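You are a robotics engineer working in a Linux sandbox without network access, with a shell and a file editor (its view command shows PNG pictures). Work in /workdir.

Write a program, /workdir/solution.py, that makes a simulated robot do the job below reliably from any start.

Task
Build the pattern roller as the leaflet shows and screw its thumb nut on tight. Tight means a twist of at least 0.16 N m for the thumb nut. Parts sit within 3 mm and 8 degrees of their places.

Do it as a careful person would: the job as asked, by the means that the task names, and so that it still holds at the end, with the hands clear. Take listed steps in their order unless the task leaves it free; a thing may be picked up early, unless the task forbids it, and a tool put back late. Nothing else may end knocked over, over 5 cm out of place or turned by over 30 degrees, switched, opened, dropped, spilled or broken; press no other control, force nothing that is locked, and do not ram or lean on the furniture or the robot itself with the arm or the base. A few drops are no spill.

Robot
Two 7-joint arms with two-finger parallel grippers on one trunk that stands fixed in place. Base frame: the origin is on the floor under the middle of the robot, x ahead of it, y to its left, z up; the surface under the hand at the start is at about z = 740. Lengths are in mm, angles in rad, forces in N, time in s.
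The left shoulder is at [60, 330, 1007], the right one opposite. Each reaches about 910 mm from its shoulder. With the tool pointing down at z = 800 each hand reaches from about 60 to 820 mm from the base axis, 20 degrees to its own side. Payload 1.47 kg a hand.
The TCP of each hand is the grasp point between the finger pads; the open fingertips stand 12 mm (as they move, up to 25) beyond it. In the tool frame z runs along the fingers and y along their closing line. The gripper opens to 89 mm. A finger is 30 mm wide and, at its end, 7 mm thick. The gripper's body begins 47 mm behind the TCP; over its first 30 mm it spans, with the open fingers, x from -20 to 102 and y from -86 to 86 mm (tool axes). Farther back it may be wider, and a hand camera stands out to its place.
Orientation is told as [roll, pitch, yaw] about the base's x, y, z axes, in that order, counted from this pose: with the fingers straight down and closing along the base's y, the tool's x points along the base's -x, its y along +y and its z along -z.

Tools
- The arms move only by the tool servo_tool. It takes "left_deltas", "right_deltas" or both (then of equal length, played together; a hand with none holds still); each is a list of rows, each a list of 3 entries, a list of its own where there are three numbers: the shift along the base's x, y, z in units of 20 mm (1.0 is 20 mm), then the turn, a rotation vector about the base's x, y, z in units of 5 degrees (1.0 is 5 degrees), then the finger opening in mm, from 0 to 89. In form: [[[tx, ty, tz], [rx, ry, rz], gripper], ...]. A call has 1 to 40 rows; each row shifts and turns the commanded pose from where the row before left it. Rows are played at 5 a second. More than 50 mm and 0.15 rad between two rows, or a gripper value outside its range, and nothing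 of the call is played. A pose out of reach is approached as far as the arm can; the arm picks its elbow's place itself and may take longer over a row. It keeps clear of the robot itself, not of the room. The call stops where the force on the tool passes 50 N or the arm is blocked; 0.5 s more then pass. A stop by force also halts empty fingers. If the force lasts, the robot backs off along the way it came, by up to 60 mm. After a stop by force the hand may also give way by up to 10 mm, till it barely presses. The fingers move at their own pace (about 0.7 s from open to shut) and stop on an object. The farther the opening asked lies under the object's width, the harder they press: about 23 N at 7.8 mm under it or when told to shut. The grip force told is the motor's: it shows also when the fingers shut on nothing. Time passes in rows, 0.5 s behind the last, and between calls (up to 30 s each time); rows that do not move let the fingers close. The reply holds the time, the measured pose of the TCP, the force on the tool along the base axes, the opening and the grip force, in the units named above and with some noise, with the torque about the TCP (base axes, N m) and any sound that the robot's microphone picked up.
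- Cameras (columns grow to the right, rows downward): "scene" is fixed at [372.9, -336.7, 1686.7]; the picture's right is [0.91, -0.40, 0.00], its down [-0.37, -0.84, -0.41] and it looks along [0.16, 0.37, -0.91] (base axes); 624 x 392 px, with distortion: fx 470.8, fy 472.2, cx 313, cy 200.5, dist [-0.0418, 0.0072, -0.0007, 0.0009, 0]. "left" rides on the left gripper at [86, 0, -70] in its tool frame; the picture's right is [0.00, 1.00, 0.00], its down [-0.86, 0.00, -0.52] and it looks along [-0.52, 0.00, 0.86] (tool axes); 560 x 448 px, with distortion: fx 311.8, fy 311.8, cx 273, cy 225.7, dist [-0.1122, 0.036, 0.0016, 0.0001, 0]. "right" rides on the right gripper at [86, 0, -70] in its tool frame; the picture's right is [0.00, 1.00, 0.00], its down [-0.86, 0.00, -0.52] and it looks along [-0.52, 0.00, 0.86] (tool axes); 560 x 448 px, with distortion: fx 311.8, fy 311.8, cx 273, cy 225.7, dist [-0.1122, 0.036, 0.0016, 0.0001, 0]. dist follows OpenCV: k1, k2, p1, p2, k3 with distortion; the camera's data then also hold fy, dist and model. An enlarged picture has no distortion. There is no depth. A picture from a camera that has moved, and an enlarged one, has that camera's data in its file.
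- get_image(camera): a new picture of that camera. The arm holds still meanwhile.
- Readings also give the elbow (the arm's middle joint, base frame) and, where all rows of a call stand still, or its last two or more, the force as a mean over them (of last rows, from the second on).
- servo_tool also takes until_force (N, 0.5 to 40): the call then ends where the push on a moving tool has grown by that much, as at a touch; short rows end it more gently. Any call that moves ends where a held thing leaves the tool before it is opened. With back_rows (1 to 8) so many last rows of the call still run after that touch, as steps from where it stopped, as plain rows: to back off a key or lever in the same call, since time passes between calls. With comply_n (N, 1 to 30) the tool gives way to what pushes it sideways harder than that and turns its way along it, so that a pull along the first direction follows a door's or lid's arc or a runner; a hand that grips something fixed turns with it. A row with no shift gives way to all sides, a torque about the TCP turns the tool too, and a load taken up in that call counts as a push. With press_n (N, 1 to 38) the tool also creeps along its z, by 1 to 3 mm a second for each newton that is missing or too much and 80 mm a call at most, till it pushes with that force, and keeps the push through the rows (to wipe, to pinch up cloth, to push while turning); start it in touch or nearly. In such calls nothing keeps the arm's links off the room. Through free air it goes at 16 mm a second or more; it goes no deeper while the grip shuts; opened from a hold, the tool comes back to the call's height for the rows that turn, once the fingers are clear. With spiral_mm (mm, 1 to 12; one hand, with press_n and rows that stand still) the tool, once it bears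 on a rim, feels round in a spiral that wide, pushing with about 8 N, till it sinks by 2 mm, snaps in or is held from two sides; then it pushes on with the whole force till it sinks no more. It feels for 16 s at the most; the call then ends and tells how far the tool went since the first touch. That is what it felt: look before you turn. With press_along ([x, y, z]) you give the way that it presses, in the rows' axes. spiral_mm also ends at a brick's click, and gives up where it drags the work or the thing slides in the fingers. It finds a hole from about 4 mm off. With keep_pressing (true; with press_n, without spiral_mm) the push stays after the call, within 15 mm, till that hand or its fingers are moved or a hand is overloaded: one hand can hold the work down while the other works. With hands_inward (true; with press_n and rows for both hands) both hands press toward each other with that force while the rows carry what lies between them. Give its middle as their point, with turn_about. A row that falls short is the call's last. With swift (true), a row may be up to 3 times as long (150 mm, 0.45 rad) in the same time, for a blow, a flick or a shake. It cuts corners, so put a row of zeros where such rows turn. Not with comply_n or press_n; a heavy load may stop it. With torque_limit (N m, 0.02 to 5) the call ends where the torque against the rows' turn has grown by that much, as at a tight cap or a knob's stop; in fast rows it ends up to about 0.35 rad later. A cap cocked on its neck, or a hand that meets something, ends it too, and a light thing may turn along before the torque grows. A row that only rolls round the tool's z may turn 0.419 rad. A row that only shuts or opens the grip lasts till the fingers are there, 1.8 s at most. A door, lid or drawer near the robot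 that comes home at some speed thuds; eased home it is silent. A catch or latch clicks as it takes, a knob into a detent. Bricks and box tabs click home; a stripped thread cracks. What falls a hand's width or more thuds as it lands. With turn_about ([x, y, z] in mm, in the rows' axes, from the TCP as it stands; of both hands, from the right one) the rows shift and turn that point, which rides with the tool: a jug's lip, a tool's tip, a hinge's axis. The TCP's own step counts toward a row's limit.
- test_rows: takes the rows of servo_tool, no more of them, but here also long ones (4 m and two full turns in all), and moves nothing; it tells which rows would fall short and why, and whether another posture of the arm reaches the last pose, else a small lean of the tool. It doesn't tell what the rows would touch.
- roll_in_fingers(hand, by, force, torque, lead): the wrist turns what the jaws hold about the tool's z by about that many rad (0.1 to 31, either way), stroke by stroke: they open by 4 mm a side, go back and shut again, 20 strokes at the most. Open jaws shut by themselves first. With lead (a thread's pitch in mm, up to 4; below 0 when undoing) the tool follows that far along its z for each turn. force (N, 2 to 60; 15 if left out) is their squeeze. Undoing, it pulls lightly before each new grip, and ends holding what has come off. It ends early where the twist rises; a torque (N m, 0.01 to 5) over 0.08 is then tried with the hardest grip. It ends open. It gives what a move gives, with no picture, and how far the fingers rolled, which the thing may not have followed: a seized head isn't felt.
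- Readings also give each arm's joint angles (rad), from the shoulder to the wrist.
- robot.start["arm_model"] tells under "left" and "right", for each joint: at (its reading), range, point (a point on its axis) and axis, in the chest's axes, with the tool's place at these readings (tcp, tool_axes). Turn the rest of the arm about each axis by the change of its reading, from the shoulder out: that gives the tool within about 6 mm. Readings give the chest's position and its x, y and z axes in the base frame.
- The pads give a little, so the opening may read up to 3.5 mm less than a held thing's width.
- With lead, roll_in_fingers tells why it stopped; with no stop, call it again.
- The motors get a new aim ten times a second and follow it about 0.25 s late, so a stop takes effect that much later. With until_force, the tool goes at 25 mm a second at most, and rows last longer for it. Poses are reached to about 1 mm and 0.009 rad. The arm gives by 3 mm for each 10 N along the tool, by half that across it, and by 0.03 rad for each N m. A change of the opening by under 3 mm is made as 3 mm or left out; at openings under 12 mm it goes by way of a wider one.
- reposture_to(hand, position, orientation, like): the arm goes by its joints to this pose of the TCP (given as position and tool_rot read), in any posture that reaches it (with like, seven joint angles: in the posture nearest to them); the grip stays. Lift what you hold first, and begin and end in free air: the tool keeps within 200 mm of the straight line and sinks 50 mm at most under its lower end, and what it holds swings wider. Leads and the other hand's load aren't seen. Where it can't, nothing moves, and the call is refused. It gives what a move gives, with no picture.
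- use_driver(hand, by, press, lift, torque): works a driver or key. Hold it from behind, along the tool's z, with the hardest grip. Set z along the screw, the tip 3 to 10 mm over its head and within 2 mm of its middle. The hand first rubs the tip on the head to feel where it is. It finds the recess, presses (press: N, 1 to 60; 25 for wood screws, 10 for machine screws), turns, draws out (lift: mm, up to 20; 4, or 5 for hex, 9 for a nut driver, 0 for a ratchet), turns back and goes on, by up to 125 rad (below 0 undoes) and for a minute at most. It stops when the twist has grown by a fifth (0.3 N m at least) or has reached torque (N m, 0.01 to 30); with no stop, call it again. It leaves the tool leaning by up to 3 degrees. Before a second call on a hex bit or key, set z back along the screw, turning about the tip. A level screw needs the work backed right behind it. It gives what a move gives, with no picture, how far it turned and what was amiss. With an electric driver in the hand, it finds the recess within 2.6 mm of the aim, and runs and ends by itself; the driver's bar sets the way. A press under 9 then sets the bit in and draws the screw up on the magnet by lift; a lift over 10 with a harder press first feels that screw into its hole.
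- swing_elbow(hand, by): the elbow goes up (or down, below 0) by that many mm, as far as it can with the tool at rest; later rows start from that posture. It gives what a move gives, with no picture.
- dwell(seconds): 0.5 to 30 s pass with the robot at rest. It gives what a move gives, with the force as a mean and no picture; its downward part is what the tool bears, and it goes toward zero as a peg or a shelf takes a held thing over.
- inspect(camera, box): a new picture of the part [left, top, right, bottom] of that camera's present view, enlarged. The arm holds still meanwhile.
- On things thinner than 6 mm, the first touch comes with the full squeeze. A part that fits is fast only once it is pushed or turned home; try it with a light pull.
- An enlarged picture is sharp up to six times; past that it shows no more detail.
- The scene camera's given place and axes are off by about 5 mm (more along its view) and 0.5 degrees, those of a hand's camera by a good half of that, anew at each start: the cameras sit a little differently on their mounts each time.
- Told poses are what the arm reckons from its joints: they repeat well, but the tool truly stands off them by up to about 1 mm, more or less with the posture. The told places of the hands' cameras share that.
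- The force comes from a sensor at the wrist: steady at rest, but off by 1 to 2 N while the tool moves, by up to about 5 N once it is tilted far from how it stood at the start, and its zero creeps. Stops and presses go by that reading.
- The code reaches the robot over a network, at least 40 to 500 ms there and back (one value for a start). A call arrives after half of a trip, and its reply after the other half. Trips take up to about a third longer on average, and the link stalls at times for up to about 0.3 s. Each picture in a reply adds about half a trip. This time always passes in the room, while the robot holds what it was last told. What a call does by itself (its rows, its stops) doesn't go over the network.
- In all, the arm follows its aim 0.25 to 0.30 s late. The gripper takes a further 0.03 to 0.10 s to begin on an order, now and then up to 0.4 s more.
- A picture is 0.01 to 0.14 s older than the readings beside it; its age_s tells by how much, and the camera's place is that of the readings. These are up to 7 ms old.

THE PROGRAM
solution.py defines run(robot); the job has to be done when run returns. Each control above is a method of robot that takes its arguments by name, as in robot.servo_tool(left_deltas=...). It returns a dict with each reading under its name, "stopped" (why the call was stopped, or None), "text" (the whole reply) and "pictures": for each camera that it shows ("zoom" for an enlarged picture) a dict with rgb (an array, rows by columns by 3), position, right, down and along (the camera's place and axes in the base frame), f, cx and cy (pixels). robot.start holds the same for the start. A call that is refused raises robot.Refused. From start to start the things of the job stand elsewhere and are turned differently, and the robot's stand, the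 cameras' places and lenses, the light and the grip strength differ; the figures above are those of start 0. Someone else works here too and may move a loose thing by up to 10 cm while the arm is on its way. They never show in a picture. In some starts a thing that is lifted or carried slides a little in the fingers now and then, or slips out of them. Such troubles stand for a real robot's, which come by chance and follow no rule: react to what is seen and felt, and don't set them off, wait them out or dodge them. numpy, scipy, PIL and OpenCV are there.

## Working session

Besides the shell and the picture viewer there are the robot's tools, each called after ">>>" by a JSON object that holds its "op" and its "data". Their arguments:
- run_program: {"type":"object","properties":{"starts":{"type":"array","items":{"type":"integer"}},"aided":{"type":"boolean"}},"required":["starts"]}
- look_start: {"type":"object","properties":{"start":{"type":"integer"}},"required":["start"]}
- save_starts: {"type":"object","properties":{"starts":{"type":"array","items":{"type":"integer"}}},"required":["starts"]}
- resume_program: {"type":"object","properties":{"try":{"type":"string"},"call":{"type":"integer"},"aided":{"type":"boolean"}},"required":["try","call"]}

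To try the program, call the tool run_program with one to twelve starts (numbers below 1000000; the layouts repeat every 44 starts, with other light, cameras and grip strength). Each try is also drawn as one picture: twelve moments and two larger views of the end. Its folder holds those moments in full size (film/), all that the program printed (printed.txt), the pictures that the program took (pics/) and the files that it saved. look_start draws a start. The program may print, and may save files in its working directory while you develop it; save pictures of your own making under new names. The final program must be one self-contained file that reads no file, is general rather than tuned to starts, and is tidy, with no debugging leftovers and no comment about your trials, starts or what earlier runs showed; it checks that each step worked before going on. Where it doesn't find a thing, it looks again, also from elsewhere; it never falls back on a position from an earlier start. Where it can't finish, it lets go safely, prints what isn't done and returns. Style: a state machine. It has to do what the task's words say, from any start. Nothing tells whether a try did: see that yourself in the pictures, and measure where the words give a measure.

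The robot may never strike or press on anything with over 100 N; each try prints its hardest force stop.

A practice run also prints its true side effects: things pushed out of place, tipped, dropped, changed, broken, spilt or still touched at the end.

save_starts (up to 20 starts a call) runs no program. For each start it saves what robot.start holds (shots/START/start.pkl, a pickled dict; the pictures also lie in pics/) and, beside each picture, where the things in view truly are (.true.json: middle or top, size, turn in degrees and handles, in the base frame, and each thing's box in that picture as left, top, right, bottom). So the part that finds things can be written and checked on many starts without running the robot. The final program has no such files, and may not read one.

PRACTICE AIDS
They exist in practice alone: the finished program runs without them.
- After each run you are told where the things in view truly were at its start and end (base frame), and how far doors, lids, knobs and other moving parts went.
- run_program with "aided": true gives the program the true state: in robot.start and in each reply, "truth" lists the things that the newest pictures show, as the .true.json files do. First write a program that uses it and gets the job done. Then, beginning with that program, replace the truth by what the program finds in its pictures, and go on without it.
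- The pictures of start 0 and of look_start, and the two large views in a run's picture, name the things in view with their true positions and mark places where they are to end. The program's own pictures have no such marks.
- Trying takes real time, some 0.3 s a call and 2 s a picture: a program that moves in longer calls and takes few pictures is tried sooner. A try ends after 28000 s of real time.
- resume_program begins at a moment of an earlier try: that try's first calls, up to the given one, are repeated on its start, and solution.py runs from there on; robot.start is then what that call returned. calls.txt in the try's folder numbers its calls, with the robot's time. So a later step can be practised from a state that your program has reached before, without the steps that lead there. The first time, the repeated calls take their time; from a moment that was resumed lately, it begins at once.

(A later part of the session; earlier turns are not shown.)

>>> {"op": "run_program", "data": {"starts": [20,22,27,38], "aided": true}}

```text
start 20: the program ran to its end; ended at 1003 s after 634 calls; force stops 0; side effects: none; picture: runs/016_start20/film.png
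truly, at the start (base frame, mm): roller core middle [397.0, -212.0, 752.0], turned -89.0 degrees; blue pattern ring middle [690.0, -83.0, 756.0], turned -19.0 degrees; wooden spacer middle [528.0, -124.0, 753.0], turned 154.0 degrees; black pattern ring middle [708.0, 219.0, 756.0], turned -19.0 degrees; wooden spacer middle [641.0, -187.0, 753.0], turned 65.0 degrees; orange pattern ring middle [575.0, -220.0, 756.0], turned -90.0 degrees; wooden spacer middle [462.0, 102.0, 753.0], turned -42.0 degrees; pink pattern ring middle [650.0, 91.0, 756.0], turned 94.0 degrees; end collar middle [719.0, 149.0, 753.0], turned -14.0 degrees; thumb nut middle [479.0, 209.0, 756.0], turned -33.0 degrees; grey work board middle [605.0, 0.0, 755.0], turned -90.0 degrees; pattern roller frame middle [617.0, 0.0, 807.0], turned -90.0 degrees
truly, at the end (base frame, mm): roller core middle [535.0, 0.0, 804.0], turned -46.0 degrees; blue pattern ring middle [535.0, 0.0, 767.0], turned -16.0 degrees; black pattern ring middle [535.0, 0.0, 790.0], turned -16.0 degrees; orange pattern ring middle [535.0, 0.0, 813.0], turned -89.0 degrees; pink pattern ring middle [535.0, 0.0, 835.0], turned 94.0 degrees; end collar middle [535.0, 0.0, 847.0], turned -16.0 degrees; thumb nut middle [534.0, 0.0, 867.0], turned -93.0 degrees; pattern roller frame middle [616.0, 0.0, 807.0], turned -90.0 degrees; grey work board middle [605.0, 0.0, 755.0], turned -90.0 degrees; leaflet middle [868.0, 64.0, 873.0], turned -88.0 degrees
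106 it can't be grasped straight; 129 it slips out of the fingers; 188 it slips out of the fingers; 283 it can't be grasped straight; 594 it slips out of the fingers; 662 it can't be grasped straight; 694 it can't be grasped straight; 714 it slips out of the fingers; 771 it slips out of the fingers; 845 it can't be grasped straight; 863 it slips out of the fingers; 931 it can't be grasped straight; 967 it can't be grasped straight; skipped tightening

start 22: the program ran to its end; ended at 839 s after 641 calls; force stops 0; side effects: none; picture: runs/016_start22/film.png
truly, at the start (base frame, mm): roller core middle [448.0, -178.0, 752.0], turned -92.0 degrees; blue pattern ring middle [759.0, -184.0, 756.0], turned -137.0 degrees; wooden spacer middle [577.0, 35.0, 753.0], turned 89.0 degrees; black pattern ring middle [640.0, 169.0, 756.0], turned 5.0 degrees; wooden spacer middle [641.0, 6.0, 753.0], turned -9.0 degrees; orange pattern ring middle [646.0, -260.0, 756.0], turned -89.0 degrees; wooden spacer middle [566.0, -128.0, 753.0], turned 107.0 degrees; pink pattern ring middle [714.0, 96.0, 756.0], turned 105.0 degrees; end collar middle [773.0, 171.0, 753.0], turned 115.0 degrees; thumb nut middle [568.0, 238.0, 756.0], turned 125.0 degrees
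truly, at the end (base frame, mm): roller core middle [585.0, -49.0, 804.0], turned 178.0 degrees; blue pattern ring middle [586.0, -50.0, 767.0], turned -161.0 degrees; wooden spacer middle [577.0, 35.0, 753.0], turned 89.0 degrees; black pattern ring middle [633.0, 110.0, 756.0], turned 5.0 degrees; wooden spacer middle [641.0, 6.0, 753.0], turned -9.0 degrees; orange pattern ring middle [646.0, -260.0, 756.0], turned -89.0 degrees; wooden spacer middle [586.0, -49.0, 778.0], turned 73.0 degrees; pink pattern ring middle [714.0, 96.0, 756.0], turned 105.0 degrees; end collar middle [773.0, 171.0, 753.0], turned 115.0 degrees; thumb nut middle [568.0, 238.0, 756.0], turned 125.0 degrees
95 it can't be grasped straight; 115 it slips out of the fingers; 211 it can't be grasped straight; 228 it slips out of the fingers; 326 it can't be grasped straight; 361 it can't be grasped straight; 495 it isn't in its place on the axle; 543 the fingers miss it; 545 there is no room to grasp it; 553 it wasn't where it seemed to be; 589 there is no room to grasp it; 596 it wasn't where it seemed to be; 625 it wasn't found; 668 it wasn't found; 682 it sticks on the core; 700 it sticks on the core; 715 it isn't in its place on the axle; 745 it wasn't found; 784 it wasn't found; 822 it wasn't found; Stopped at the black ring: it wasn't found.
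Not done: black ring, spacer, orange ring, spacer, pink ring, end collar, thumb nut

start 27: the program ran to its end; ended at 693 s after 333 calls; force stops 0; side effects: none; picture: runs/016_start27/film.png
truly, at the start (base frame, mm): roller core middle [438.0, 126.0, 752.0], turned -89.0 degrees; blue pattern ring middle [675.0, -71.0, 756.0], turned -136.0 degrees; wooden spacer middle [600.0, -79.0, 753.0], turned -156.0 degrees; black pattern ring middle [630.0, 193.0, 756.0], turned -40.0 degrees; wooden spacer middle [754.0, -222.0, 753.0], turned -162.0 degrees; orange pattern ring middle [630.0, -179.0, 756.0], turned -73.0 degrees; wooden spacer middle [510.0, -167.0, 752.0], turned -104.0 degrees; pink pattern ring middle [745.0, 85.0, 756.0], turned 45.0 degrees; end collar middle [773.0, 214.0, 753.0], turned 33.0 degrees; thumb nut middle [568.0, 88.0, 756.0], turned 17.0 degrees; grey work board middle [655.0, 0.0, 755.0], turned -90.0 degrees; pattern roller frame middle [667.0, 0.0, 807.0], turned -90.0 degrees
truly, at the end (base frame, mm): roller core middle [151.0, 162.0, 57.0], turned -85.0 degrees; blue pattern ring middle [675.0, -71.0, 756.0], turned -136.0 degrees; wooden spacer middle [600.0, -79.0, 753.0], turned -156.0 degrees; black pattern ring middle [630.0, 193.0, 756.0], turned -40.0 degrees; wooden spacer middle [754.0, -222.0, 753.0], turned -162.0 degrees; orange pattern ring middle [630.0, -179.0, 756.0], turned -73.0 degrees; wooden spacer middle [510.0, -167.0, 752.0], turned -104.0 degrees; pink pattern ring middle [745.0, 85.0, 756.0], turned 45.0 degrees; end collar middle [773.0, 214.0, 753.0], turned 33.0 degrees; thumb nut middle [568.0, 88.0, 756.0], turned 17.0 degrees
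102 it can't be grasped straight; 122 it slips out of the fingers; 213 it can't be grasped straight; 233 it slips out of the fingers; 311 it slips out of the fingers; 370 it wasn't where it seemed to be; 433 it wasn't where it seemed to be; 497 it wasn't where it seemed to be; 560 it wasn't where it seemed to be; 626 it wasn't where it seemed to be; 690 it wasn't where it seemed to be; Stopped at the core: it wasn't where it seemed to be.
Not done: core, blue ring, spacer, black ring, spacer, orange ring, spacer, pink ring, end collar, thumb nut

start 38: the program ran to its end; ended at 945 s after 610 calls; force stops 0; side effects: none; picture: runs/016_start38/film.png
truly, at the start (base frame, mm): roller core middle [525.0, -248.0, 799.0], turned 7.0 degrees; blue pattern ring middle [779.0, -239.0, 756.0], turned -82.0 degrees; wooden spacer middle [585.0, 12.0, 753.0], turned 45.0 degrees; black pattern ring middle [694.0, 108.0, 756.0], turned -62.0 degrees; wooden spacer middle [718.0, -225.0, 753.0], turned -166.0 degrees; orange pattern ring middle [650.0, -306.0, 756.0], turned -148.0 degrees; wooden spacer middle [629.0, -414.0, 752.0], turned -178.0 degrees; pink pattern ring middle [695.0, 6.0, 756.0], turned 106.0 degrees; end collar middle [761.0, -38.0, 753.0], turned 1.0 degrees; thumb nut middle [565.0, 166.0, 756.0], turned -174.0 degrees; grey work board middle [655.0, -100.0, 755.0], turned -90.0 degrees; pattern roller frame middle [667.0, -100.0, 807.0], turned -90.0 degrees
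truly, at the end (base frame, mm): roller core middle [586.0, -100.0, 804.0], turned -3.0 degrees; blue pattern ring middle [586.0, -101.0, 767.0], turned -80.0 degrees; black pattern ring middle [587.0, -101.0, 790.0], turned -62.0 degrees; orange pattern ring middle [587.0, -100.0, 813.0], turned -148.0 degrees; pink pattern ring middle [586.0, -101.0, 835.0], turned 105.0 degrees; end collar middle [586.0, -100.0, 847.0], turned -40.0 degrees; thumb nut middle [585.0, -100.0, 867.0], turned -72.0 degrees; pattern roller frame middle [667.0, -100.0, 807.0], turned -90.0 degrees; grey work board middle [655.0, -100.0, 755.0], turned -90.0 degrees; leaflet middle [927.0, -108.0, 873.0], turned -89.0 degrees
73 it slips out of the fingers; 134 it wasn't where it seemed to be; 226 it can't be grasped straight; 246 it slips out of the fingers; 334 it can't be grasped straight; 532 it has moved; 536 it keeps moving; 647 it slips out of the fingers; 710 it can't be grasped straight; 726 it slips out of the fingers; 790 it can't be grasped straight; 822 it can't be grasped straight; 840 it slips out of the fingers; 888 it slips out of the fingers; skipped tightening
```

```bash
cd /workdir && python dev/sum.py runs/016_start*
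```

```text
== runs/016_start20
SURVEY 
  38.2 core L14:.83 t95 Gl(10,48,48) C:.93/.80 SET_DOWN H16:.81/.73(0.1,0.1,t48) Gl(60,48,120) !!it can't be grasped straight 1 
  105.6 core L18:.94 Gr(0,0,0) C:.86/.87 <heard: thud> !!it slips out of the fingers 1 AFTER_SLIP SURVEY {481 0 799] tilt 0 } 
  166.1 core L33:.93 Gr(0,0,0) C:.77/.68 <heard: thud> !!it slips out of the fingers 1 AFTER_SLIP SURVEY {438 0 757] tilt 101 } 
  221.8 core L48:.93 t101 Gr(0,53,48) C:.92/.87 SET_DOWN H50:.70/.69(-0.2,-0.1,t48) Gr(-60,48,120) !!it can't be grasped straight 1 
  283.4 core L52:.95 Gr(0,0,0) C:.77/.84 H54:.74/.81(-0.5,-0.8,t0) T:.45 th-2.7 th-0.3 S56:.75/.46(-0.4) 
  320.8 blue L58:.80 Gr(0,0,0) C:.79/.86 H60:.87/.82(0.1,-0.3,t0) T:.54 th-1.4 th-1.3 S62:.62/.62(0.2) 
  351.8 space L64:.83 Gr(-0,0,0) C:.86/.78 H66:.82/.68(-0.6,0.2,t0) T:.55 th-2.3 th-1.2 S68:.68/.57(0.4) 
  382.0 black L70:.82 Gl(-0,0,0) C:.75/.76 H72:.82/.81(0.1,-0.1,t1) T:.59 th-2.5 th-2.1 S74:.57/.43(-1.3) 
  418.9 space L76:.83 Gr(-0,0,0) C:.86/.78 H78:.83/.61(-0.3,1.2,t3) T:.57 th-1.6 th+0.1 S80:.66/.53(-0.6) 
  453.3 orang L82:.76 Gr(0,0,0) C:.77/.78 H84:.86/.87(-0.2,-0.2,t0) T:.56 th-2.2 th-0.5 S86:.61/.54(-0.8) 
  484.5 space L88:.90 t34 Gl(-0,34,0) C:.94/.78 H90:.84/.68(0.8,1.4,t0) T:.51 th-2.2 th-0.1 S92:.62/.51(-0.0) 
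  517.7 pink L94:.77 Gl(-0,0,0) C:.81/.91 H96:.84/.79(-0.1,-0.4,t1) T:.49 th-2.0 th-0.8 S98:.66/.58(-0.4) 
  547.1 end L100:.86 Gl(0,0,0) C:.93/.87 H102:.83/.73(-0.6,-0.0,t0) T:.60 th-1.6 th-0.4 S104:.84/.82(-1.0) 
  576.2 thumb L106:.81 Gl(0,0,0) C:.81/.84 <heard: thud> !!it slips out of the fingers 1 AFTER_SLIP SURVEY {482 271 756] tilt 180 } 
  626.4 thumb L121:.80 t180 Gl(20,54,126) C:.80/.77 SET_DOWN H123:.77/.69(1.4,-1.1,t126) Gl(60,28,152) !!it can't be grasped straight 1 
  662.0 thumb L125:.81 t90 Gl(60,54,36) C:.79/.76 SET_DOWN H127:.83/.61(-1.1,-0.8,t36) Gl(60,28,118) !!it can't be grasped straight 2 
  694.3 thumb L129:.80 Gl(0,0,0) C:.81/.83 <heard: thud> !!it slips out of the fingers 1 AFTER_SLIP SURVEY {478 -13 756] tilt 0 } 
  745.6 thumb L144:.80 Gr(-30,20,20) C:.83/.83 <heard: thud> !!it slips out of the fingers 1 AFTER_SLIP SURVEY {494 3 756] tilt 0 } 
  803.7 thumb L159:.80 Gl(0,28,28) C:.83/.89 SET_DOWN H161:.78/.77(0.4,0.1,t28) Gl(0,28,28) !!it can't be grasped straight 1 
  844.7 thumb L163:.80 Gl(0,0,0) C:.81/.86 <heard: thud> !!it slips out of the fingers 1 AFTER_SLIP SURVEY {438 -67 747] tilt 180 } 
  894.8 thumb L178:.80 t180 Gr(-10,42,138) C:.79/.75 SET_DOWN H180:.75/.68(0.6,-0.3,t138) Gr(-60,40,140) !!it can't be grasped straight 1 
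  931.1 thumb L182:.78 t90 Gr(120,20,70) C:.77/.80 SET_DOWN H184:.74/.47(-0.3,-0.2,t70) Gr(-60,54,36) !!it can't be grasped straight 2 
  967.2 thumb L186:.78 Gr(0,0,0) C:.81/.88 H188:.80/.80(-0.2,-0.2,t0) T:.55 th+3.2 th+4.1 th-0.2 S190:.82/.73(7.0) TIGHTEN
== runs/016_start22
SURVEY 
  36.5 core L14:.81 t95 Gr(-0,41,54) C:.87/.86 SET_DOWN H16:.78/.76(0.1,0.1,t54) Gr(-60,54,118) !!it can't be grasped straight 1 
  94.7 core L18:.97 Gr(0,0,0) C:.75/.87 <heard: thud> !!it slips out of the fingers 1 AFTER_SLIP SURVEY {549 27 762] tilt 96 } 
  145.0 core L33:.93 t96 Gl(101,42,54) C:.87/.83 SET_DOWN H35:.26/.33(2.6,-11.9,t39) Gl(0,40,87) !!it can't be grasped straight 1 
  210.9 core L37:.95 Gl(-0,0,0) C:.68/.85 !!it slips out of the fingers 1 AFTER_SLIP SURVEY <heard: thud> {548 150 762] tilt 96 } 
  256.6 core L52:.91 t96 Gr(48,43,138) C:.86/.90 SET_DOWN H54:.51/.48(-0.4,0.1,t137) Gr(-60,42,85) !!it can't be grasped straight 1 
  325.9 core L56:.79 t95 Gr(120,53,42) C:.83/.85 SET_DOWN H58:.70/.74(0.2,0.8,t42) Gr(-90,42,59) !!it can't be grasped straight 2 
  361.0 core L60:.95 Gr(0,0,0) C:.77/.85 H62:.74/.85(-0.6,-1.0,t0) T:.57 th-2.6 th-0.3 S64:.71/.63(-0.9) 
  397.5 blue L66:.84 Gr(-0,6,6) C:.78/.83 H68:.84/.81(-0.2,-0.3,t0) T:.50 th-1.5 th-0.9 S70:.58/.54(-2.2) 
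  427.2 space L72:.86 Gr(40,0,0) C:.91/.88 H74:.83/.71(-0.1,0.9,t0) T:.58 th-1.1 th-1.4 S76:.66/.54(-0.1) 
  456.8 black L78:.84 Gl(0,10,10) C:.73/.67 H80:.69/.62(0.8,0.1,t1) T:.51 th-3.2 th-0.8 S82:.11/.07(-1.4) !!it isn't in its place on the axle 1 SURVEY 
  524.2 black L96:.81 Gl(-60,10,10) C:.74/.22 !!the fingers miss it 1 
  542.8 black L99:.85 !!there is no room to grasp it 1 
  545.2 black L101:.43 !!it wasn't where it seemed to be 1 SURVEY 
  581.1 black L115:.83 !!there is no room to grasp it 2 
  588.8 black L117:.44 t12 !!it wasn't where it seemed to be 2 SURVEY !!it wasn't found 1 SURVEY !!it wasn't found 2 S142:.16/.18(4.0) !!it sticks on the core 1 PRESS_DOWN S143:.14/.12(0.4) !!it sticks on the core 2 PRESS_DOWN S144:.14/.16(-3.4) !!it isn't in its place on the axle 2 SURVEY !!it wasn't found 3 SURVEY !!it wasn't found 4 SURVEY !!it wasn't found 5 GIVE_UP
== runs/016_start27
SURVEY 
  38.1 core L14:.85 t96 Gl(2,54,42) C:.87/.91 SET_DOWN H16:.67/.81(0.5,0.5,t42) Gl(60,42,115) !!it can't be grasped straight 1 
  101.5 core L18:.95 Gl(-0,0,0) C:.59/.87 <heard: thud> !!it slips out of the fingers 1 AFTER_SLIP SURVEY {411 55 753] tilt 96 } 
  150.5 core L33:.80 t96 Gl(36,54,42) C:.89/.91 SET_DOWN H35:.56/.81(-0.3,-0.9,t45) Gl(60,45,136) !!it can't be grasped straight 1 
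  213.2 core L37:.92 Gl(0,0,0) C:.59/.87 <heard: thud> !!it slips out of the fingers 1 AFTER_SLIP SURVEY {368 91 753] tilt 96 } 
  261.7 core L52:.84 t96 Gl(-26,43,54) C:.86/.86 <stopped in row 5 (left hand): the held thing left the tool> !!it slips out of the fingers 2 AFTER_SLIP SURVEY <left hand out of reach, approached as far as the arm can: row 3 (row 3: joint 2, 4 at its end (1 is at the shoulder); short by 31.0 mm and 0.035> 
  337.8 core L67:.50 t102 !!it wasn't where it seemed to be 1 SURVEY 
  401.6 core L81:.46 t92 !!it wasn't where it seemed to be 2 SURVEY 
  465.4 core L95:.35 t93 !!it wasn't where it seemed to be 3 SURVEY 
  528.2 core L109:.32 t98 !!it wasn't where it seemed to be 4 SURVEY 
  590.3 core L123:.40 t101 !!it wasn't where it seemed to be 5 SURVEY 
  656.4 core L137:.46 t95 !!it wasn't where it seemed to be 6 GIVE_UP
== runs/016_start38
SURVEY 
  34.0 core L14:.93 Gr(0,0,0) C:.69/.82 <heard: thud> !!it slips out of the fingers 1 AFTER_SLIP SURVEY {554 -130 762] tilt 96 } 
  101.6 core L29:.15 t91 !!it wasn't where it seemed to be 1 SURVEY 
  163.7 core L43:.76 t96 Gr(96,54,42) C:.82/.88 SET_DOWN H45:.67/.77(-0.5,0.5,t42) Gr(90,42,137) !!it can't be grasped straight 1 
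  225.7 core L47:.88 Gr(0,0,0) C:.65/.80 <heard: thud> !!it slips out of the fingers 1 AFTER_SLIP SURVEY {475 -57 757] tilt 101 } 
  275.1 core L62:.82 t101 Gr(-24,53,48) C:.86/.79 SET_DOWN H64:.64/.66(-0.1,0.8,t48) Gr(-60,48,137) !!it can't be grasped straight 1 
  334.3 core L66:.89 Gr(0,0,0) C:.67/.87 H68:.70/.63(-0.6,-0.8,t0) T:.55 th-1.9 th+0.4 S70:.69/.58(0.1) 
  369.7 blue L72:.82 Gr(-0,6,6) C:.68/.79 H74:.81/.79(-0.7,-0.4,t1) T:.56 th-1.2 th-0.3 S76:.57/.55(-2.0) 
  399.4 space L78:.87 Gl(-0,0,0) C:.90/.87 H80:.82/.72(-0.2,0.8,t1) T:.49 th-1.3 th-1.1 S82:.64/.57(-0.5) 
  431.8 black L84:.82 Gl(0,0,0) C:.77/.80 H86:.82/.84(-0.3,-0.2,t0) T:.53 th-2.5 th-0.2 S88:.57/.52(-1.3) 
  461.2 space L90:.84 Gr(0,0,0) C:.83/.77 H92:.78/.65(-0.2,-0.1,t0) T:.54 th-1.9 th-0.2 S94:.63/.51(-1.6) 
  494.4 orang L96:.75 Gr(-0,0,0) C:.74/.80 H98:.83/.83(-0.4,-0.2,t1) T:.54 th-1.8 th-0.4 S100:.57/.56(-1.7) 
  523.3 space L102:.80 t30 Gr(89,30,0) C:.07/.04 !!it has moved 1 
  532.3 space !!it keeps moving 1 
  535.5 space L106:.84 Gr(-0,0,0) C:.76/.72 H108:.78/.68(-0.6,0.1,t1) T:.53 th-1.7 th-0.5 S110:.60/.53(-1.9) 
  563.1 pink L112:.79 Gl(-0,6,6) C:.81/.93 H114:.79/.76(-0.2,-0.3,t0) T:.60 th-2.0 th-0.3 S116:.69/.76(-0.9) 
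  594.6 end L118:.85 Gr(40,14,14) C:.90/.94 H120:.79/.68(-0.1,0.2,t1) T:.51 th-1.6 th-0.0 S122:.80/.78(-1.4) 
  626.9 thumb L124:.82 Gl(0,0,0) C:.82/.90 <heard: thud> !!it slips out of the fingers 1 AFTER_SLIP SURVEY {540 -97 756] tilt 0 } 
  677.2 thumb L139:.81 Gr(0,36,36) C:.82/.94 SET_DOWN H141:.79/.80(0.2,0.3,t36) Gr(0,36,36) !!it can't be grasped straight 1 
  710.2 thumb L143:.79 Gr(-0,0,0) C:.80/.86 <heard: thud> !!it slips out of the fingers 1 AFTER_SLIP SURVEY {424 -150 747] tilt 180 } 
  755.9 thumb L158:.79 t180 Gr(70,54,126) C:.76/.74 SET_DOWN H160:.77/.69(0.2,0.6,t126) Gr(-90,28,152) !!it can't be grasped straight 1 
  789.9 thumb L162:.78 t90 Gr(90,20,70) C:.75/.72 SET_DOWN H164:.69/.66(-0.5,-1.4,t70) Gr(90,54,144) !!it can't be grasped straight 2 
  821.8 thumb L166:.77 Gr(0,0,0) C:.77/.81 < heard: thud> !!it slips out of the fingers 1 AFTER_SLIP SURVEY {425 -323 747] tilt 0 } 
  869.6 thumb L181:.76 Gr(-0,0,0) C:.77/.76 < heard: thud> !!it slips out of the fingers 1 AFTER_SLIP SURVEY {429 -336 747] tilt 0 } 
  916.4 thumb L196:.75 Gr(0,0,0) C:.74/.77 H198:.75/.58(-0.3,0.1,t1) T:.42 th+0.5 S200:.83/.86(6.5) TIGHTEN
```

View /workdir/runs/016_start22/film.png

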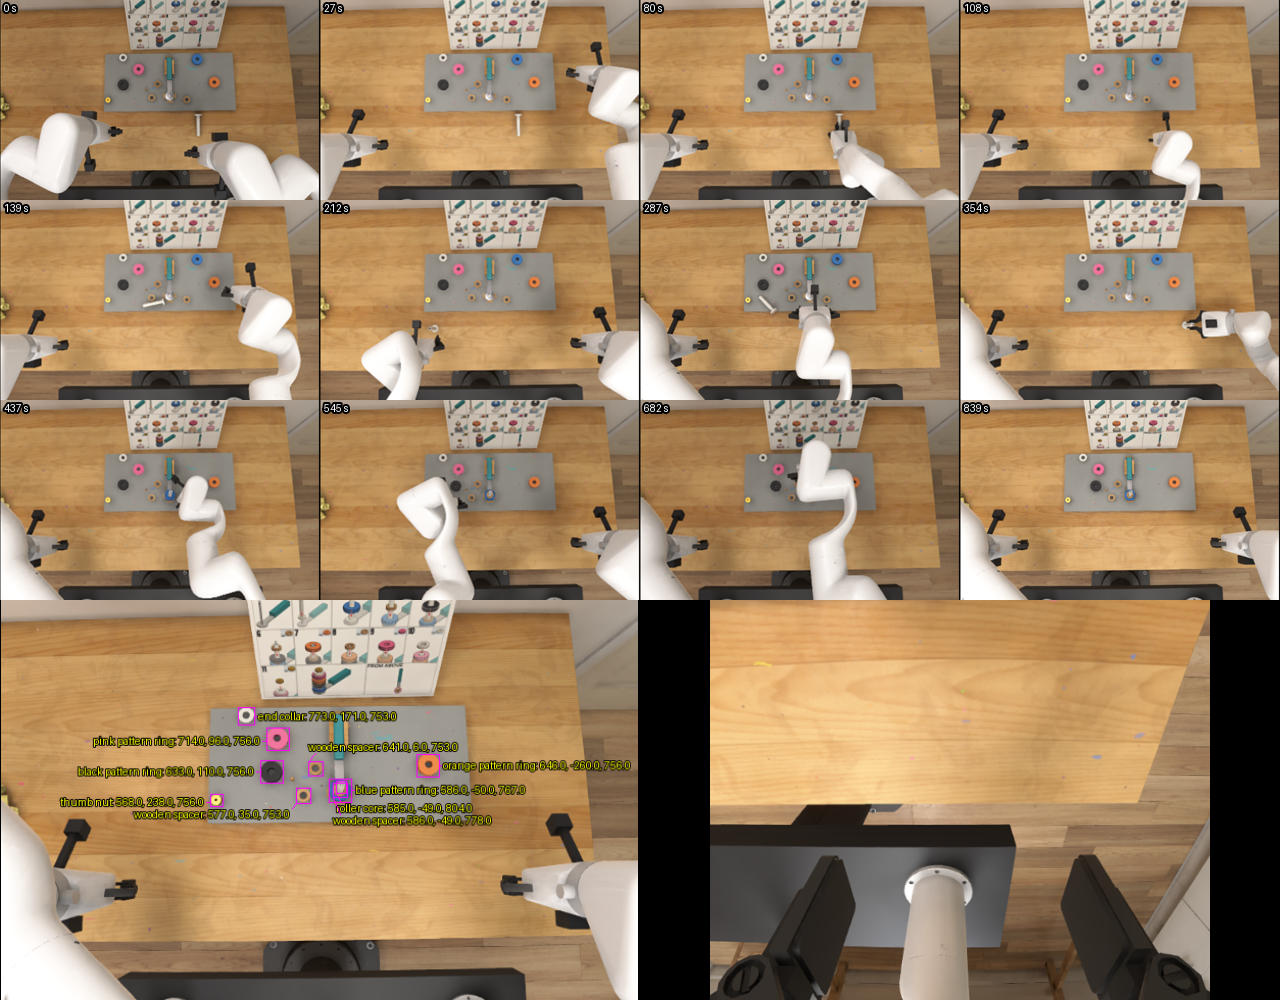

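```bash
cd /workdir && awk '$1>456 && $1<600' runs/016_start22/log.txt | cut -c1-220 | grep -v "^ *[0-9.]* test" | head -120; cat dev/mont.py; ls runs/016_start22/o0{78,79,80,81,82,96,97,98,99}* runs/016_start22/o10[01]*
```

```text
 456.8      r [610.2, -49.5, 907.8] [0.002, -0.002, 3.142] F [0.4, 0.1, 0.4] Tz 0.01 gap 88.80 0.00 j7 0.13
 456.8 seat 76 spacer P[585.59 -49.04 773.87]^[-0.15 -0.15]t0 d [-0.    0.87 -0.13] 0.66 0.54
 456.8 STATE choose spacer cpu 260
 456.8 STATE look black ring cpu 260
 460.0      r [380.7, -359.5, 1030.2] [0.0, -0.002, 3.142] F [0.5, 0.5, -0.2] Tz 0.00 gap 88.80 0.10 j7 -0.46
 462.6      l [585.7, 168.2, 912.7] [0.002, 0.38, -3.14] F [0.4, -0.1, 0.0] Tz -0.01 gap 88.80 0.00 j7 2.68
 462.6 locate 78 black ring P[639.81 168.47 749.  ]^[0. 0.]t0 d [ 0.3  -0.27 -0.  ] 0.84 [339.16   0.04   0.27]
 462.6 STATE approach black ring cpu 260
 462.6 grasp left [643.51 168.47 775.3 ] heading 0.00 lean 10.00 skew 10.00 open 65 stretch 0.75
 469.3      l [635.3, 168.6, 819.6] [-0.003, 0.18, -3.142] F [0.3, 0.2, -0.2] Tz -0.01 gap 64.80 0.20 j7 2.94
 469.3 confirm 79 black ring P[639.46 168.89 749.  ]^[-0.  0.]t0 d [-0.35  0.42 -0.  ] 0.73 0.67 1.00
 469.3 STATE grip black ring cpu 261
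 471.0      l [640.4, 169.5, 794.6] [-0.003, 0.171, -3.14] F [0.1, 0.2, -0.2] Tz -0.01 gap 64.80 0.00 j7 2.96
 473.4      l [643.5, 169.3, 776.1] [-0.003, 0.173, 3.141] F [0.3, -0.1, -0.6] Tz 0.00 gap 64.80 0.10 j7 2.97
 474.8      l [644.2, 168.7, 776.3] [0.003, 0.171, 3.142] F [-0.1, -1.0, 0.5] Tz -0.03 gap 50.40 17.90 j7 2.97
 474.8 STATE lift black ring cpu 261
 476.3      l [644.1, 169.5, 801.4] [0.002, 0.173, -3.14] F [0.2, 0.2, -0.8] Tz -0.02 gap 50.40 18.30 j7 2.98
 477.9      l [622.2, 169.5, 924.6] [0.0, 0.171, -3.141] F [0.5, -0.2, -0.5] Tz 0.00 gap 50.40 18.10 j7 3.01
 477.9 STATE align black ring cpu 261
 478.9      l [599.2, 107.7, 919.9] [0.005, 0.18, 3.138] F [0.3, 0.2, -0.6] Tz -0.01 gap 50.40 17.30 j7 3.05 left hand out of reach, approached as far as the arm can: row 2 (row 2: joint 6, 7 at its end (1 is at the shou
 478.9 held 80 black ring P[595.52 107.35 892.63]^[-0.52  0.27]t1 d [ 0.81 -0.51  0.07] 0.69 0.62
 478.9 tip 81 None P[583.97 -49.5  749.  ]^[-0.  0.]t0 d [-1.62  0.41  0.  ] 0.60 0.51
 480.3      l [597.4, 101.5, 918.4] [0.005, 0.18, 3.136] F [0.8, -0.3, -1.0] Tz 0.00 gap 50.40 17.40 j7 3.07 left hand out of reach, approached as far as the arm can: row 1 (row 1: joint 6, 7 at its end (1 is at the shou
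 480.3 STATE thread black ring cpu 262
 481.2      l [596.4, 97.2, 918.4] [0.005, 0.18, 3.136] F [0.0, 0.1, -0.8] Tz -0.02 gap 50.40 17.60 j7 3.08 left hand out of reach, approached as far as the arm can: row 1 (row 1: joint 6, 7 at its end (1 is at the shoul
 482.0      l [594.2, 93.4, 918.4] [0.005, 0.188, 3.13] F [0.7, -0.2, -0.6] Tz -0.01 gap 50.40 17.70 j7 3.06 left hand out of reach, approached as far as the arm can: row 1 (row 1: joint 6, 7 at its end (1 is at the shou
 488.6      l [594.5, 93.2, 873.1] [0.005, 0.189, 3.128] F [0.3, 0.2, -0.3] Tz -0.01 gap 50.40 17.50 j7 3.00
 488.6 thread black ring 849.00 P[591.06  92.88 845.8 ]^[-1.03  0.28]t1 [583.97 -49.5  749.  ]
 488.6 STATE lower black ring cpu 262
 492.1      l [594.5, 93.7, 821.5] [0.005, 0.189, 3.128] F [0.0, 0.2, -0.5] Tz -0.02 gap 50.40 17.80 j7 2.95
 492.1 thread low 795.00 P[591.06  93.38 794.2 ]^[-1.03  0.28]t1 [583.97 -49.5  749.  ]
 493.7      l [594.5, 93.8, 821.5] [0.014, 0.188, 3.13] F [0.2, 0.0, 0.0] Tz 0.00 gap 88.40 0.00 j7 2.94
 493.7 STATE check black ring cpu 262
 495.3      l [594.4, 90.1, 907.6] [0.012, 0.185, 3.129] F [0.2, 0.4, -0.5] Tz -0.02 gap 88.40 0.00 j7 3.05 left hand out of reach, approached as far as the arm can: row 4 (row 4: joint 6, 7 at its end (1 is at the shoul
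 495.3 seat 82 black ring P[583.98 -49.37 781.62]^[-0.92 -0.15]t1 d [ 0.01  0.12 -1.38] 0.11 0.07
 495.3 AGAIN it isn't in its place on the axle 1
 495.3 STATE survey black ring cpu 262
 499.3      l [315.3, 539.7, 962.2] [0.0, 0.386, -3.138] F [0.4, 0.0, -0.3] Tz -0.01 gap 88.40 0.00 j7 1.42
 501.5      l [527.1, 538.4, 963.0] [0.002, 0.384, -3.136] F [-0.1, 0.0, 0.1] Tz -0.01 gap 88.40 0.10 j7 1.87
 503.4      l [525.7, 380.1, 962.5] [-0.002, 0.379, 3.136] F [0.2, 0.1, -0.7] Tz -0.02 gap 88.40 0.00 j7 2.14
 505.6      l [316.4, 380.8, 963.4] [-0.002, 0.385, 3.136] F [0.3, -0.1, -0.4] Tz -0.02 gap 88.40 0.00 j7 1.80
 507.6      l [316.0, 218.9, 962.6] [-0.004, 0.384, -3.138] F [0.1, -0.2, -0.2] Tz -0.01 gap 88.40 0.10 j7 2.35
 509.8      l [526.9, 220.8, 962.7] [0.007, 0.384, -3.135] F [0.2, 0.5, -0.4] Tz -0.04 gap 88.40 0.00 j7 2.46
 512.0      l [379.8, 359.8, 1030.2] [0.002, 0.0, 3.136] F [0.0, 0.2, -0.4] Tz -0.01 gap 88.40 0.10 j7 2.21
 514.0      r [315.9, -540.7, 962.6] [0.002, 0.382, 3.142] F [0.0, 0.3, 0.5] Tz 0.00 gap 88.80 0.10 j7 -1.29
 516.2      r [527.8, -539.8, 962.9] [-0.002, 0.388, 3.14] F [0.0, 0.4, 0.2] Tz -0.01 gap 88.80 0.10 j7 -0.79
 518.0      r [525.1, -380.0, 962.8] [0.0, 0.388, 3.142] F [-0.2, 0.1, 0.1] Tz 0.01 gap 88.80 0.00 j7 -0.64
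 520.2      r [317.5, -379.7, 962.8] [0.0, 0.384, 3.14] F [0.1, 0.5, 0.5] Tz -0.01 gap 88.80 0.10 j7 -0.79
 522.0      r [315.4, -220.7, 962.8] [0.004, 0.382, 3.14] F [0.1, 0.1, 0.1] Tz 0.00 gap 88.80 0.10 j7 -0.31
 524.2      r [526.6, -219.9, 962.9] [-0.009, 0.381, 3.136] F [-0.1, 0.1, 0.3] Tz 0.00 gap 88.80 0.00 j7 -0.50
 524.2 found black ring P[589.57  92.68 749.  ]^[0. 0.]t0 0.59
 524.2 STATE choose black ring cpu 264
 524.2 STATE look black ring cpu 264
 527.7      r [380.3, -361.0, 1030.3] [-0.002, 0.0, -3.14] F [0.2, 0.1, 0.5] Tz -0.01 gap 88.80 0.10 j7 -0.70
 530.5      l [536.3, 92.3, 912.4] [0.0, 0.386, -3.142] F [0.2, 0.4, -0.3] Tz -0.04 gap 88.40 0.10 j7 2.82
 530.5 locate 96 black ring P[591.14  93.   749.  ]^[0. 0.]t0 d [ 1.57  0.32 -0.  ] 0.81 [333.52   0.04   0.23]
 530.5 STATE approach black ring cpu 264
 530.5 grasp left [590.99  93.27 775.  ] heading -60.00 lean 10.00 skew 10.00 open 65 stretch 0.73
 537.7      l [587.7, 100.9, 819.6] [-0.002, 0.171, 2.096] F [0.0, 0.4, -0.2] Tz -0.02 gap 64.40 0.00 j7 1.87
 537.7 confirm 97 black ring P[600.97  97.83 749.  ]^[-0.  0.]t0 d [ 9.83  4.83 -0.  ] 0.74 0.22 1.00
 537.7 STATE grip black ring cpu 265
 539.3      l [598.9, 101.1, 794.7] [-0.002, 0.173, 2.096] F [0.1, 0.3, -0.4] Tz -0.01 gap 64.40 0.00 j7 1.90
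 541.1      l [599.9, 99.6, 784.9] [-0.003, 0.171, 2.096] F [-0.5, 0.0, 0.4] Tz -0.01 gap 64.40 0.00 j7 1.90 stopped in row 6 (left hand): TOUCH
 542.8      l [588.8, 117.4, 905.3] [-0.002, 0.173, 2.096] F [0.0, 0.2, -0.5] Tz -0.01 gap 64.40 0.10 j7 1.92
 542.8 AGAIN the fingers miss it 1
 542.8 STATE look black ring cpu 265
 545.2      l [537.0, 126.4, 912.6] [0.005, 0.387, 3.14] F [0.0, -0.1, -0.4] Tz -0.01 gap 88.40 0.20 j7 2.69
 545.2 found black ring P[631.57 108.74 749.  ]^[0. 0.]t0 0.59
 545.2 locate 99 black ring P[632.87 108.94 749.  ]^[ 0. -0.]t0 d [ 1.31  0.2  -0.  ] 0.85 [321.76   0.03   0.3 ]
 545.2 STATE approach black ring cpu 266
 545.2 AGAIN there is no room to grasp it 1
 545.2 STATE choose black ring cpu 267
 545.2 STATE look black ring cpu 267
 552.8      l [556.4, 89.8, 912.8] [-0.002, 0.383, -3.14] F [0.2, 0.1, -0.4] Tz -0.02 gap 88.40 0.00 j7 2.85
 552.8 locate 101 black ring P[633.03 109.1  749.  ]^[0. 0.]t0 d [ 0.16  0.16 -0.  ] 0.43 [327.99   0.03   0.25]
 552.8 AGAIN it wasn't where it seemed to be 1
 552.8 STATE survey black ring cpu 268
 555.9      l [466.1, 330.1, 963.2] [0.002, 0.384, -3.14] F [0.2, 0.4, -0.3] Tz -0.04 gap 88.40 0.10 j7 2.10
 558.2      l [677.3, 329.4, 962.1] [0.002, 0.384, -3.14] F [-0.1, -0.1, -0.1] Tz -0.02 gap 88.40 0.10 j7 2.62
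 560.0      l [675.8, 178.7, 962.1] [-0.005, 0.387, 3.138] F [0.3, 0.0, -0.4] Tz -0.01 gap 88.40 0.00 j7 3.07 left hand out of reach, approached as far as the arm can: row 4 (row 4: joint 7 at its end (1 is at the should
 562.6      l [465.6, 170.8, 963.5] [0.005, 0.385, -3.14] F [0.1, 0.4, -0.2] Tz -0.04 gap 88.40 0.00 j7 2.49
 564.6      l [467.1, 9.4, 962.6] [-0.007, 0.384, 3.14] F [0.1, 0.1, -0.3] Tz -0.03 gap 88.40 0.00 j7 3.03
 566.0      l [524.5, 10.9, 962.3] [0.0, 0.384, 3.133] F [0.1, 0.0, -0.4] Tz -0.01 gap 88.40 0.00 j7 3.06 left hand out of reach, approached as far as the arm can: row 2 (row 2: joint 6, 7 at its end (1 is at the shoulde
 568.9      l [380.1, 360.2, 1030.6] [-0.002, 0.004, -3.138] F [-0.2, 0.2, -0.1] Tz -0.01 gap 88.40 0.00 j7 2.28
 570.4      r [466.2, -329.9, 963.1] [0.002, 0.378, -3.138] F [0.2, -0.3, 0.1] Tz 0.02 gap 88.80 0.20 j7 -0.76
 572.6      r [676.9, -330.2, 962.7] [0.0, 0.386, 3.136] F [0.4, 0.0, 0.0] Tz 0.02 gap 88.80 0.10 j7 -0.61
 574.6      r [676.1, -169.4, 963.1] [0.0, 0.389, -3.138] F [0.1, -0.2, 0.1] Tz 0.02 gap 88.80 0.10 j7 -0.30
 576.7      r [466.7, -170.2, 962.9] [-0.005, 0.38, -3.138] F [0.1, 0.1, 0.3] Tz 0.00 gap 88.80 0.10 j7 -0.30
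 578.7      r [466.8, -9.9, 962.7] [0.007, 0.389, 3.138] F [-0.1, -0.4, 0.4] Tz 0.03 gap 88.80 0.10 j7 0.07
 581.1      r [676.1, -10.4, 962.7] [-0.005, 0.379, 3.14] F [-0.2, -0.2, 0.0] Tz 0.03 gap 88.80 0.10 j7 0.03
 581.1 found black ring P[633.57 108.74 749.  ]^[0. 0.]t0 0.69
 581.1 STATE choose black ring cpu 270
 581.1 STATE look black ring cpu 270
 586.0      r [379.8, -359.7, 1029.8] [-0.003, -0.002, -3.138] F [0.4, -0.2, 0.2] Tz 0.01 gap 88.80 0.10 j7 -0.66
 588.8      l [605.8, 93.6, 912.4] [-0.002, 0.386, 3.138] F [0.0, 0.2, -0.3] Tz -0.02 gap 88.40 0.10 j7 2.95
 588.8 locate 115 black ring P[632.83 109.62 749.  ]^[-0.  0.]t0 d [-0.74  0.88 -0.  ] 0.83 [322.88   0.04   0.28]
 588.8 STATE approach black ring cpu 270
 588.8 AGAIN there is no room to grasp it 2
 588.8 STATE choose black ring cpu 271
 588.8 STATE look black ring cpu 271
 596.0      l [585.2, 139.8, 913.1] [0.007, 0.377, -3.141] F [0.3, 0.1, 0.0] Tz -0.01 gap 88.40 0.00 j7 2.75
 596.0 locate 117 black ring P[633.15 108.49 755.74]^[-1.73 11.97]t12 d [ 0.32 -1.14  6.74] 0.44 [332.25   0.04   0.28]
 596.0 AGAIN it wasn't where it seemed to be 2
 596.0 STATE survey black ring cpu 272
 599.2      l [426.2, 390.1, 962.6] [0.0, 0.384, -3.138] F [0.1, 0.0, -0.6] Tz -0.01 gap 88.40 0.00 j7 1.97
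import sys, cv2, numpy as np
def mont(ims, cols, out, scale=1.0, labels=None):
    h=max(i.shape[0] for i in ims); w=max(i.shape[1] for i in ims)
    rows=(len(ims)+cols-1)//cols
    M=np.zeros((rows*h,cols*w,3),np.uint8)
    for k,i in enumerate(ims):
        i=i.copy()
        if labels: cv2.putText(i,str(labels[k]),(5,22),cv2.FONT_HERSHEY_SIMPLEX,0.7,(0,0,255),2)
        M[(k//cols)*h:(k//cols)*h+i.shape[0],(k%cols)*w:(k%cols)*w+i.shape[1]]=i
    if scale!=1: M=cv2.resize(M,None,fx=scale,fy=scale,interpolation=cv2.INTER_AREA)
    cv2.imwrite(out,M)
if __name__=='__main__':
    out,cols,scale=sys.argv[1],int(sys.argv[2]),float(sys.argv[3])
    fs=sys.argv[4:]
    mont([cv2.imread(f) for f in fs],cols,out,scale,[f.split('/')[-1][:-4] if 'shots' not in f else f.split('/')[1] for f in fs])
runs/016_start22/o078_locate.jpg
runs/016_start22/o078_locate.pk
runs/016_start22/o079_confirm.jpg
runs/016_start22/o079_confirm.pk
runs/016_start22/o080_held.jpg
runs/016_start22/o080_held.pk
runs/016_start22/o081_tip.jpg
runs/016_start22/o081_tip.pk
runs/016_start22/o082_seat.jpg
runs/016_start22/o082_seat.pk
runs/016_start22/o096_locate.jpg
runs/016_start22/o096_locate.pk
runs/016_start22/o097_confirm.jpg
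runs/016_start22/o097_confirm.pk
runs/016_start22/o099_locate.jpg
runs/016_start22/o099_locate.pk
runs/016_start22/o101_locate.jpg
runs/016_start22/o101_locate.pkls: cannot access 'runs/016_start22/o098*': No such file or directory
```

```bash
cd /workdir && R=runs/016_start22; python dev/mont.py view/m1.png 3 0.8 $R/o096_locate.jpg $R/o097_confirm.jpg $R/o099_locate.jpg $R/o101_locate.jpg $R/o115_locate.jpg $R/o117_locate.jpg; grep -E "^ *[0-9.]+ +l \[|STATE" $R/log.txt | awk '$1<470' | sed -E 's/F \[.*j7/j7/' | cut -c1-200 | grep -v STATE | head -90
```

```text
   0.0      l [421.5, 191.4, 1056.8] [0.0, 0.0, 0.002] j7 -2.70
   4.0      l [380.1, 360.1, 1030.1] [-0.002, 0.0, 3.142] j7 0.17
   9.2      l [426.9, 390.0, 962.8] [0.0, 0.379, 3.136] j7 0.16
  11.4      l [636.2, 389.4, 962.9] [0.002, 0.386, -3.138] j7 -0.34
  13.3      l [636.5, 230.5, 962.4] [0.0, 0.388, -3.136] j7 0.11
  15.5      l [426.1, 230.1, 963.3] [0.002, 0.386, 3.138] j7 0.79
  17.6      l [426.6, 70.0, 963.2] [-0.004, 0.382, 3.14] j7 1.05
  19.8      l [636.4, 70.4, 962.1] [0.004, 0.384, -3.138] j7 0.47
  23.0      l [380.8, 360.3, 1030.3] [0.0, -0.002, 3.138] j7 0.25
 119.7      l [356.2, 459.5, 962.4] [0.003, 0.384, -3.139] j7 0.10
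 121.9      l [566.2, 460.2, 963.3] [-0.005, 0.386, 3.14] j7 0.07
 123.9      l [567.4, 299.5, 962.7] [0.002, 0.386, 3.14] j7 0.38
 126.0      l [355.5, 301.1, 963.0] [-0.003, 0.387, -3.14] j7 0.68
 128.0      l [356.3, 139.8, 962.3] [-0.003, 0.384, 3.142] j7 1.08
 130.2      l [567.5, 140.2, 963.3] [0.004, 0.379, 3.142] j7 0.55
 132.8      l [378.9, 359.7, 1029.7] [-0.002, 0.002, 3.14] j7 0.31
 180.6      l [494.5, 25.4, 912.8] [0.003, 0.383, -3.14] j7 0.96
 188.0      l [546.9, 38.1, 816.5] [-0.002, -0.728, -1.382] j7 1.02
 189.7      l [550.8, 21.7, 799.6] [-0.002, -0.728, -1.382] j7 1.00
 192.1      l [554.4, 8.0, 784.7] [-0.002, -0.728, -1.382] j7 0.99
 193.8      l [554.8, 7.6, 787.2] [0.005, -0.736, -1.387] j7 0.98
 195.2      l [553.6, 8.5, 809.3] [0.002, -0.731, -1.384] j7 1.04
 197.2      l [525.9, 148.8, 969.0] [0.002, -0.731, -1.384] j7 1.32
 200.8      l [478.0, 218.3, 969.1] [0.001, 0.002, 3.138] j7 0.32
 204.5      l [419.3, 207.4, 799.5] [0.0, 0.686, -3.138] j7 2.60
 207.3      l [419.7, 207.6, 779.4] [0.0, 0.687, -3.138] j7 2.70
 208.8      l [419.6, 207.7, 779.4] [0.0, 0.686, -3.138] j7 2.70
 210.9      l [310.9, 207.2, 911.5] [0.002, 0.693, 3.142] j7 2.57
 212.3      l [391.5, 208.8, 913.3] [0.004, 0.382, -3.14] j7 2.58
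 218.3      l [435.8, 206.9, 870.1] [-0.003, -0.002, 3.138] j7 2.66
 220.0      l [435.6, 208.2, 845.2] [-0.004, -0.002, -3.136] j7 2.64
 222.4      l [435.7, 207.5, 825.0] [-0.004, -0.002, -3.136] j7 2.62
 224.1      l [435.7, 207.6, 825.1] [-0.004, -0.002, -3.136] j7 2.62
 225.5      l [435.6, 208.1, 850.4] [-0.004, -0.002, -3.136] j7 2.65
 226.9      l [436.2, 207.2, 970.3] [-0.005, -0.002, -3.136] j7 2.76
 228.5      l [493.0, 79.3, 966.9] [-0.002, 0.003, 3.138] j7 3.06 left hand out of reach, approached as far as the arm can: row 5 (row 5: joint 6, 7 at its end (1 is at the shoulder); short by 37.0 mm
 231.2      l [286.2, 370.2, 963.3] [0.007, 0.388, -3.138] j7 2.01 heard: thud
 233.3      l [497.2, 370.3, 963.9] [0.0, 0.379, -3.142] j7 2.45
 235.3      l [496.3, 209.7, 962.2] [-0.003, 0.387, 3.135] j7 2.71
 237.5      l [286.6, 210.1, 963.2] [0.0, 0.384, -3.138] j7 2.72
 239.5      l [286.9, 50.2, 962.3] [-0.002, 0.382, -3.138] j7 3.07
 241.7      l [495.6, 50.9, 963.3] [0.005, 0.386, 3.139] j7 2.96
 244.7      l [380.7, 359.7, 1030.3] [-0.002, 0.002, -3.14] j7 2.31
 291.8      l [495.9, 149.4, 912.0] [-0.002, 0.377, 3.136] j7 2.63
 299.1      l [379.3, 360.3, 1030.5] [0.005, 0.005, -3.142] j7 2.30
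 462.6      l [585.7, 168.2, 912.7] [0.002, 0.38, -3.14] j7 2.68
 469.3      l [635.3, 168.6, 819.6] [-0.003, 0.18, -3.142] j7 2.94
```

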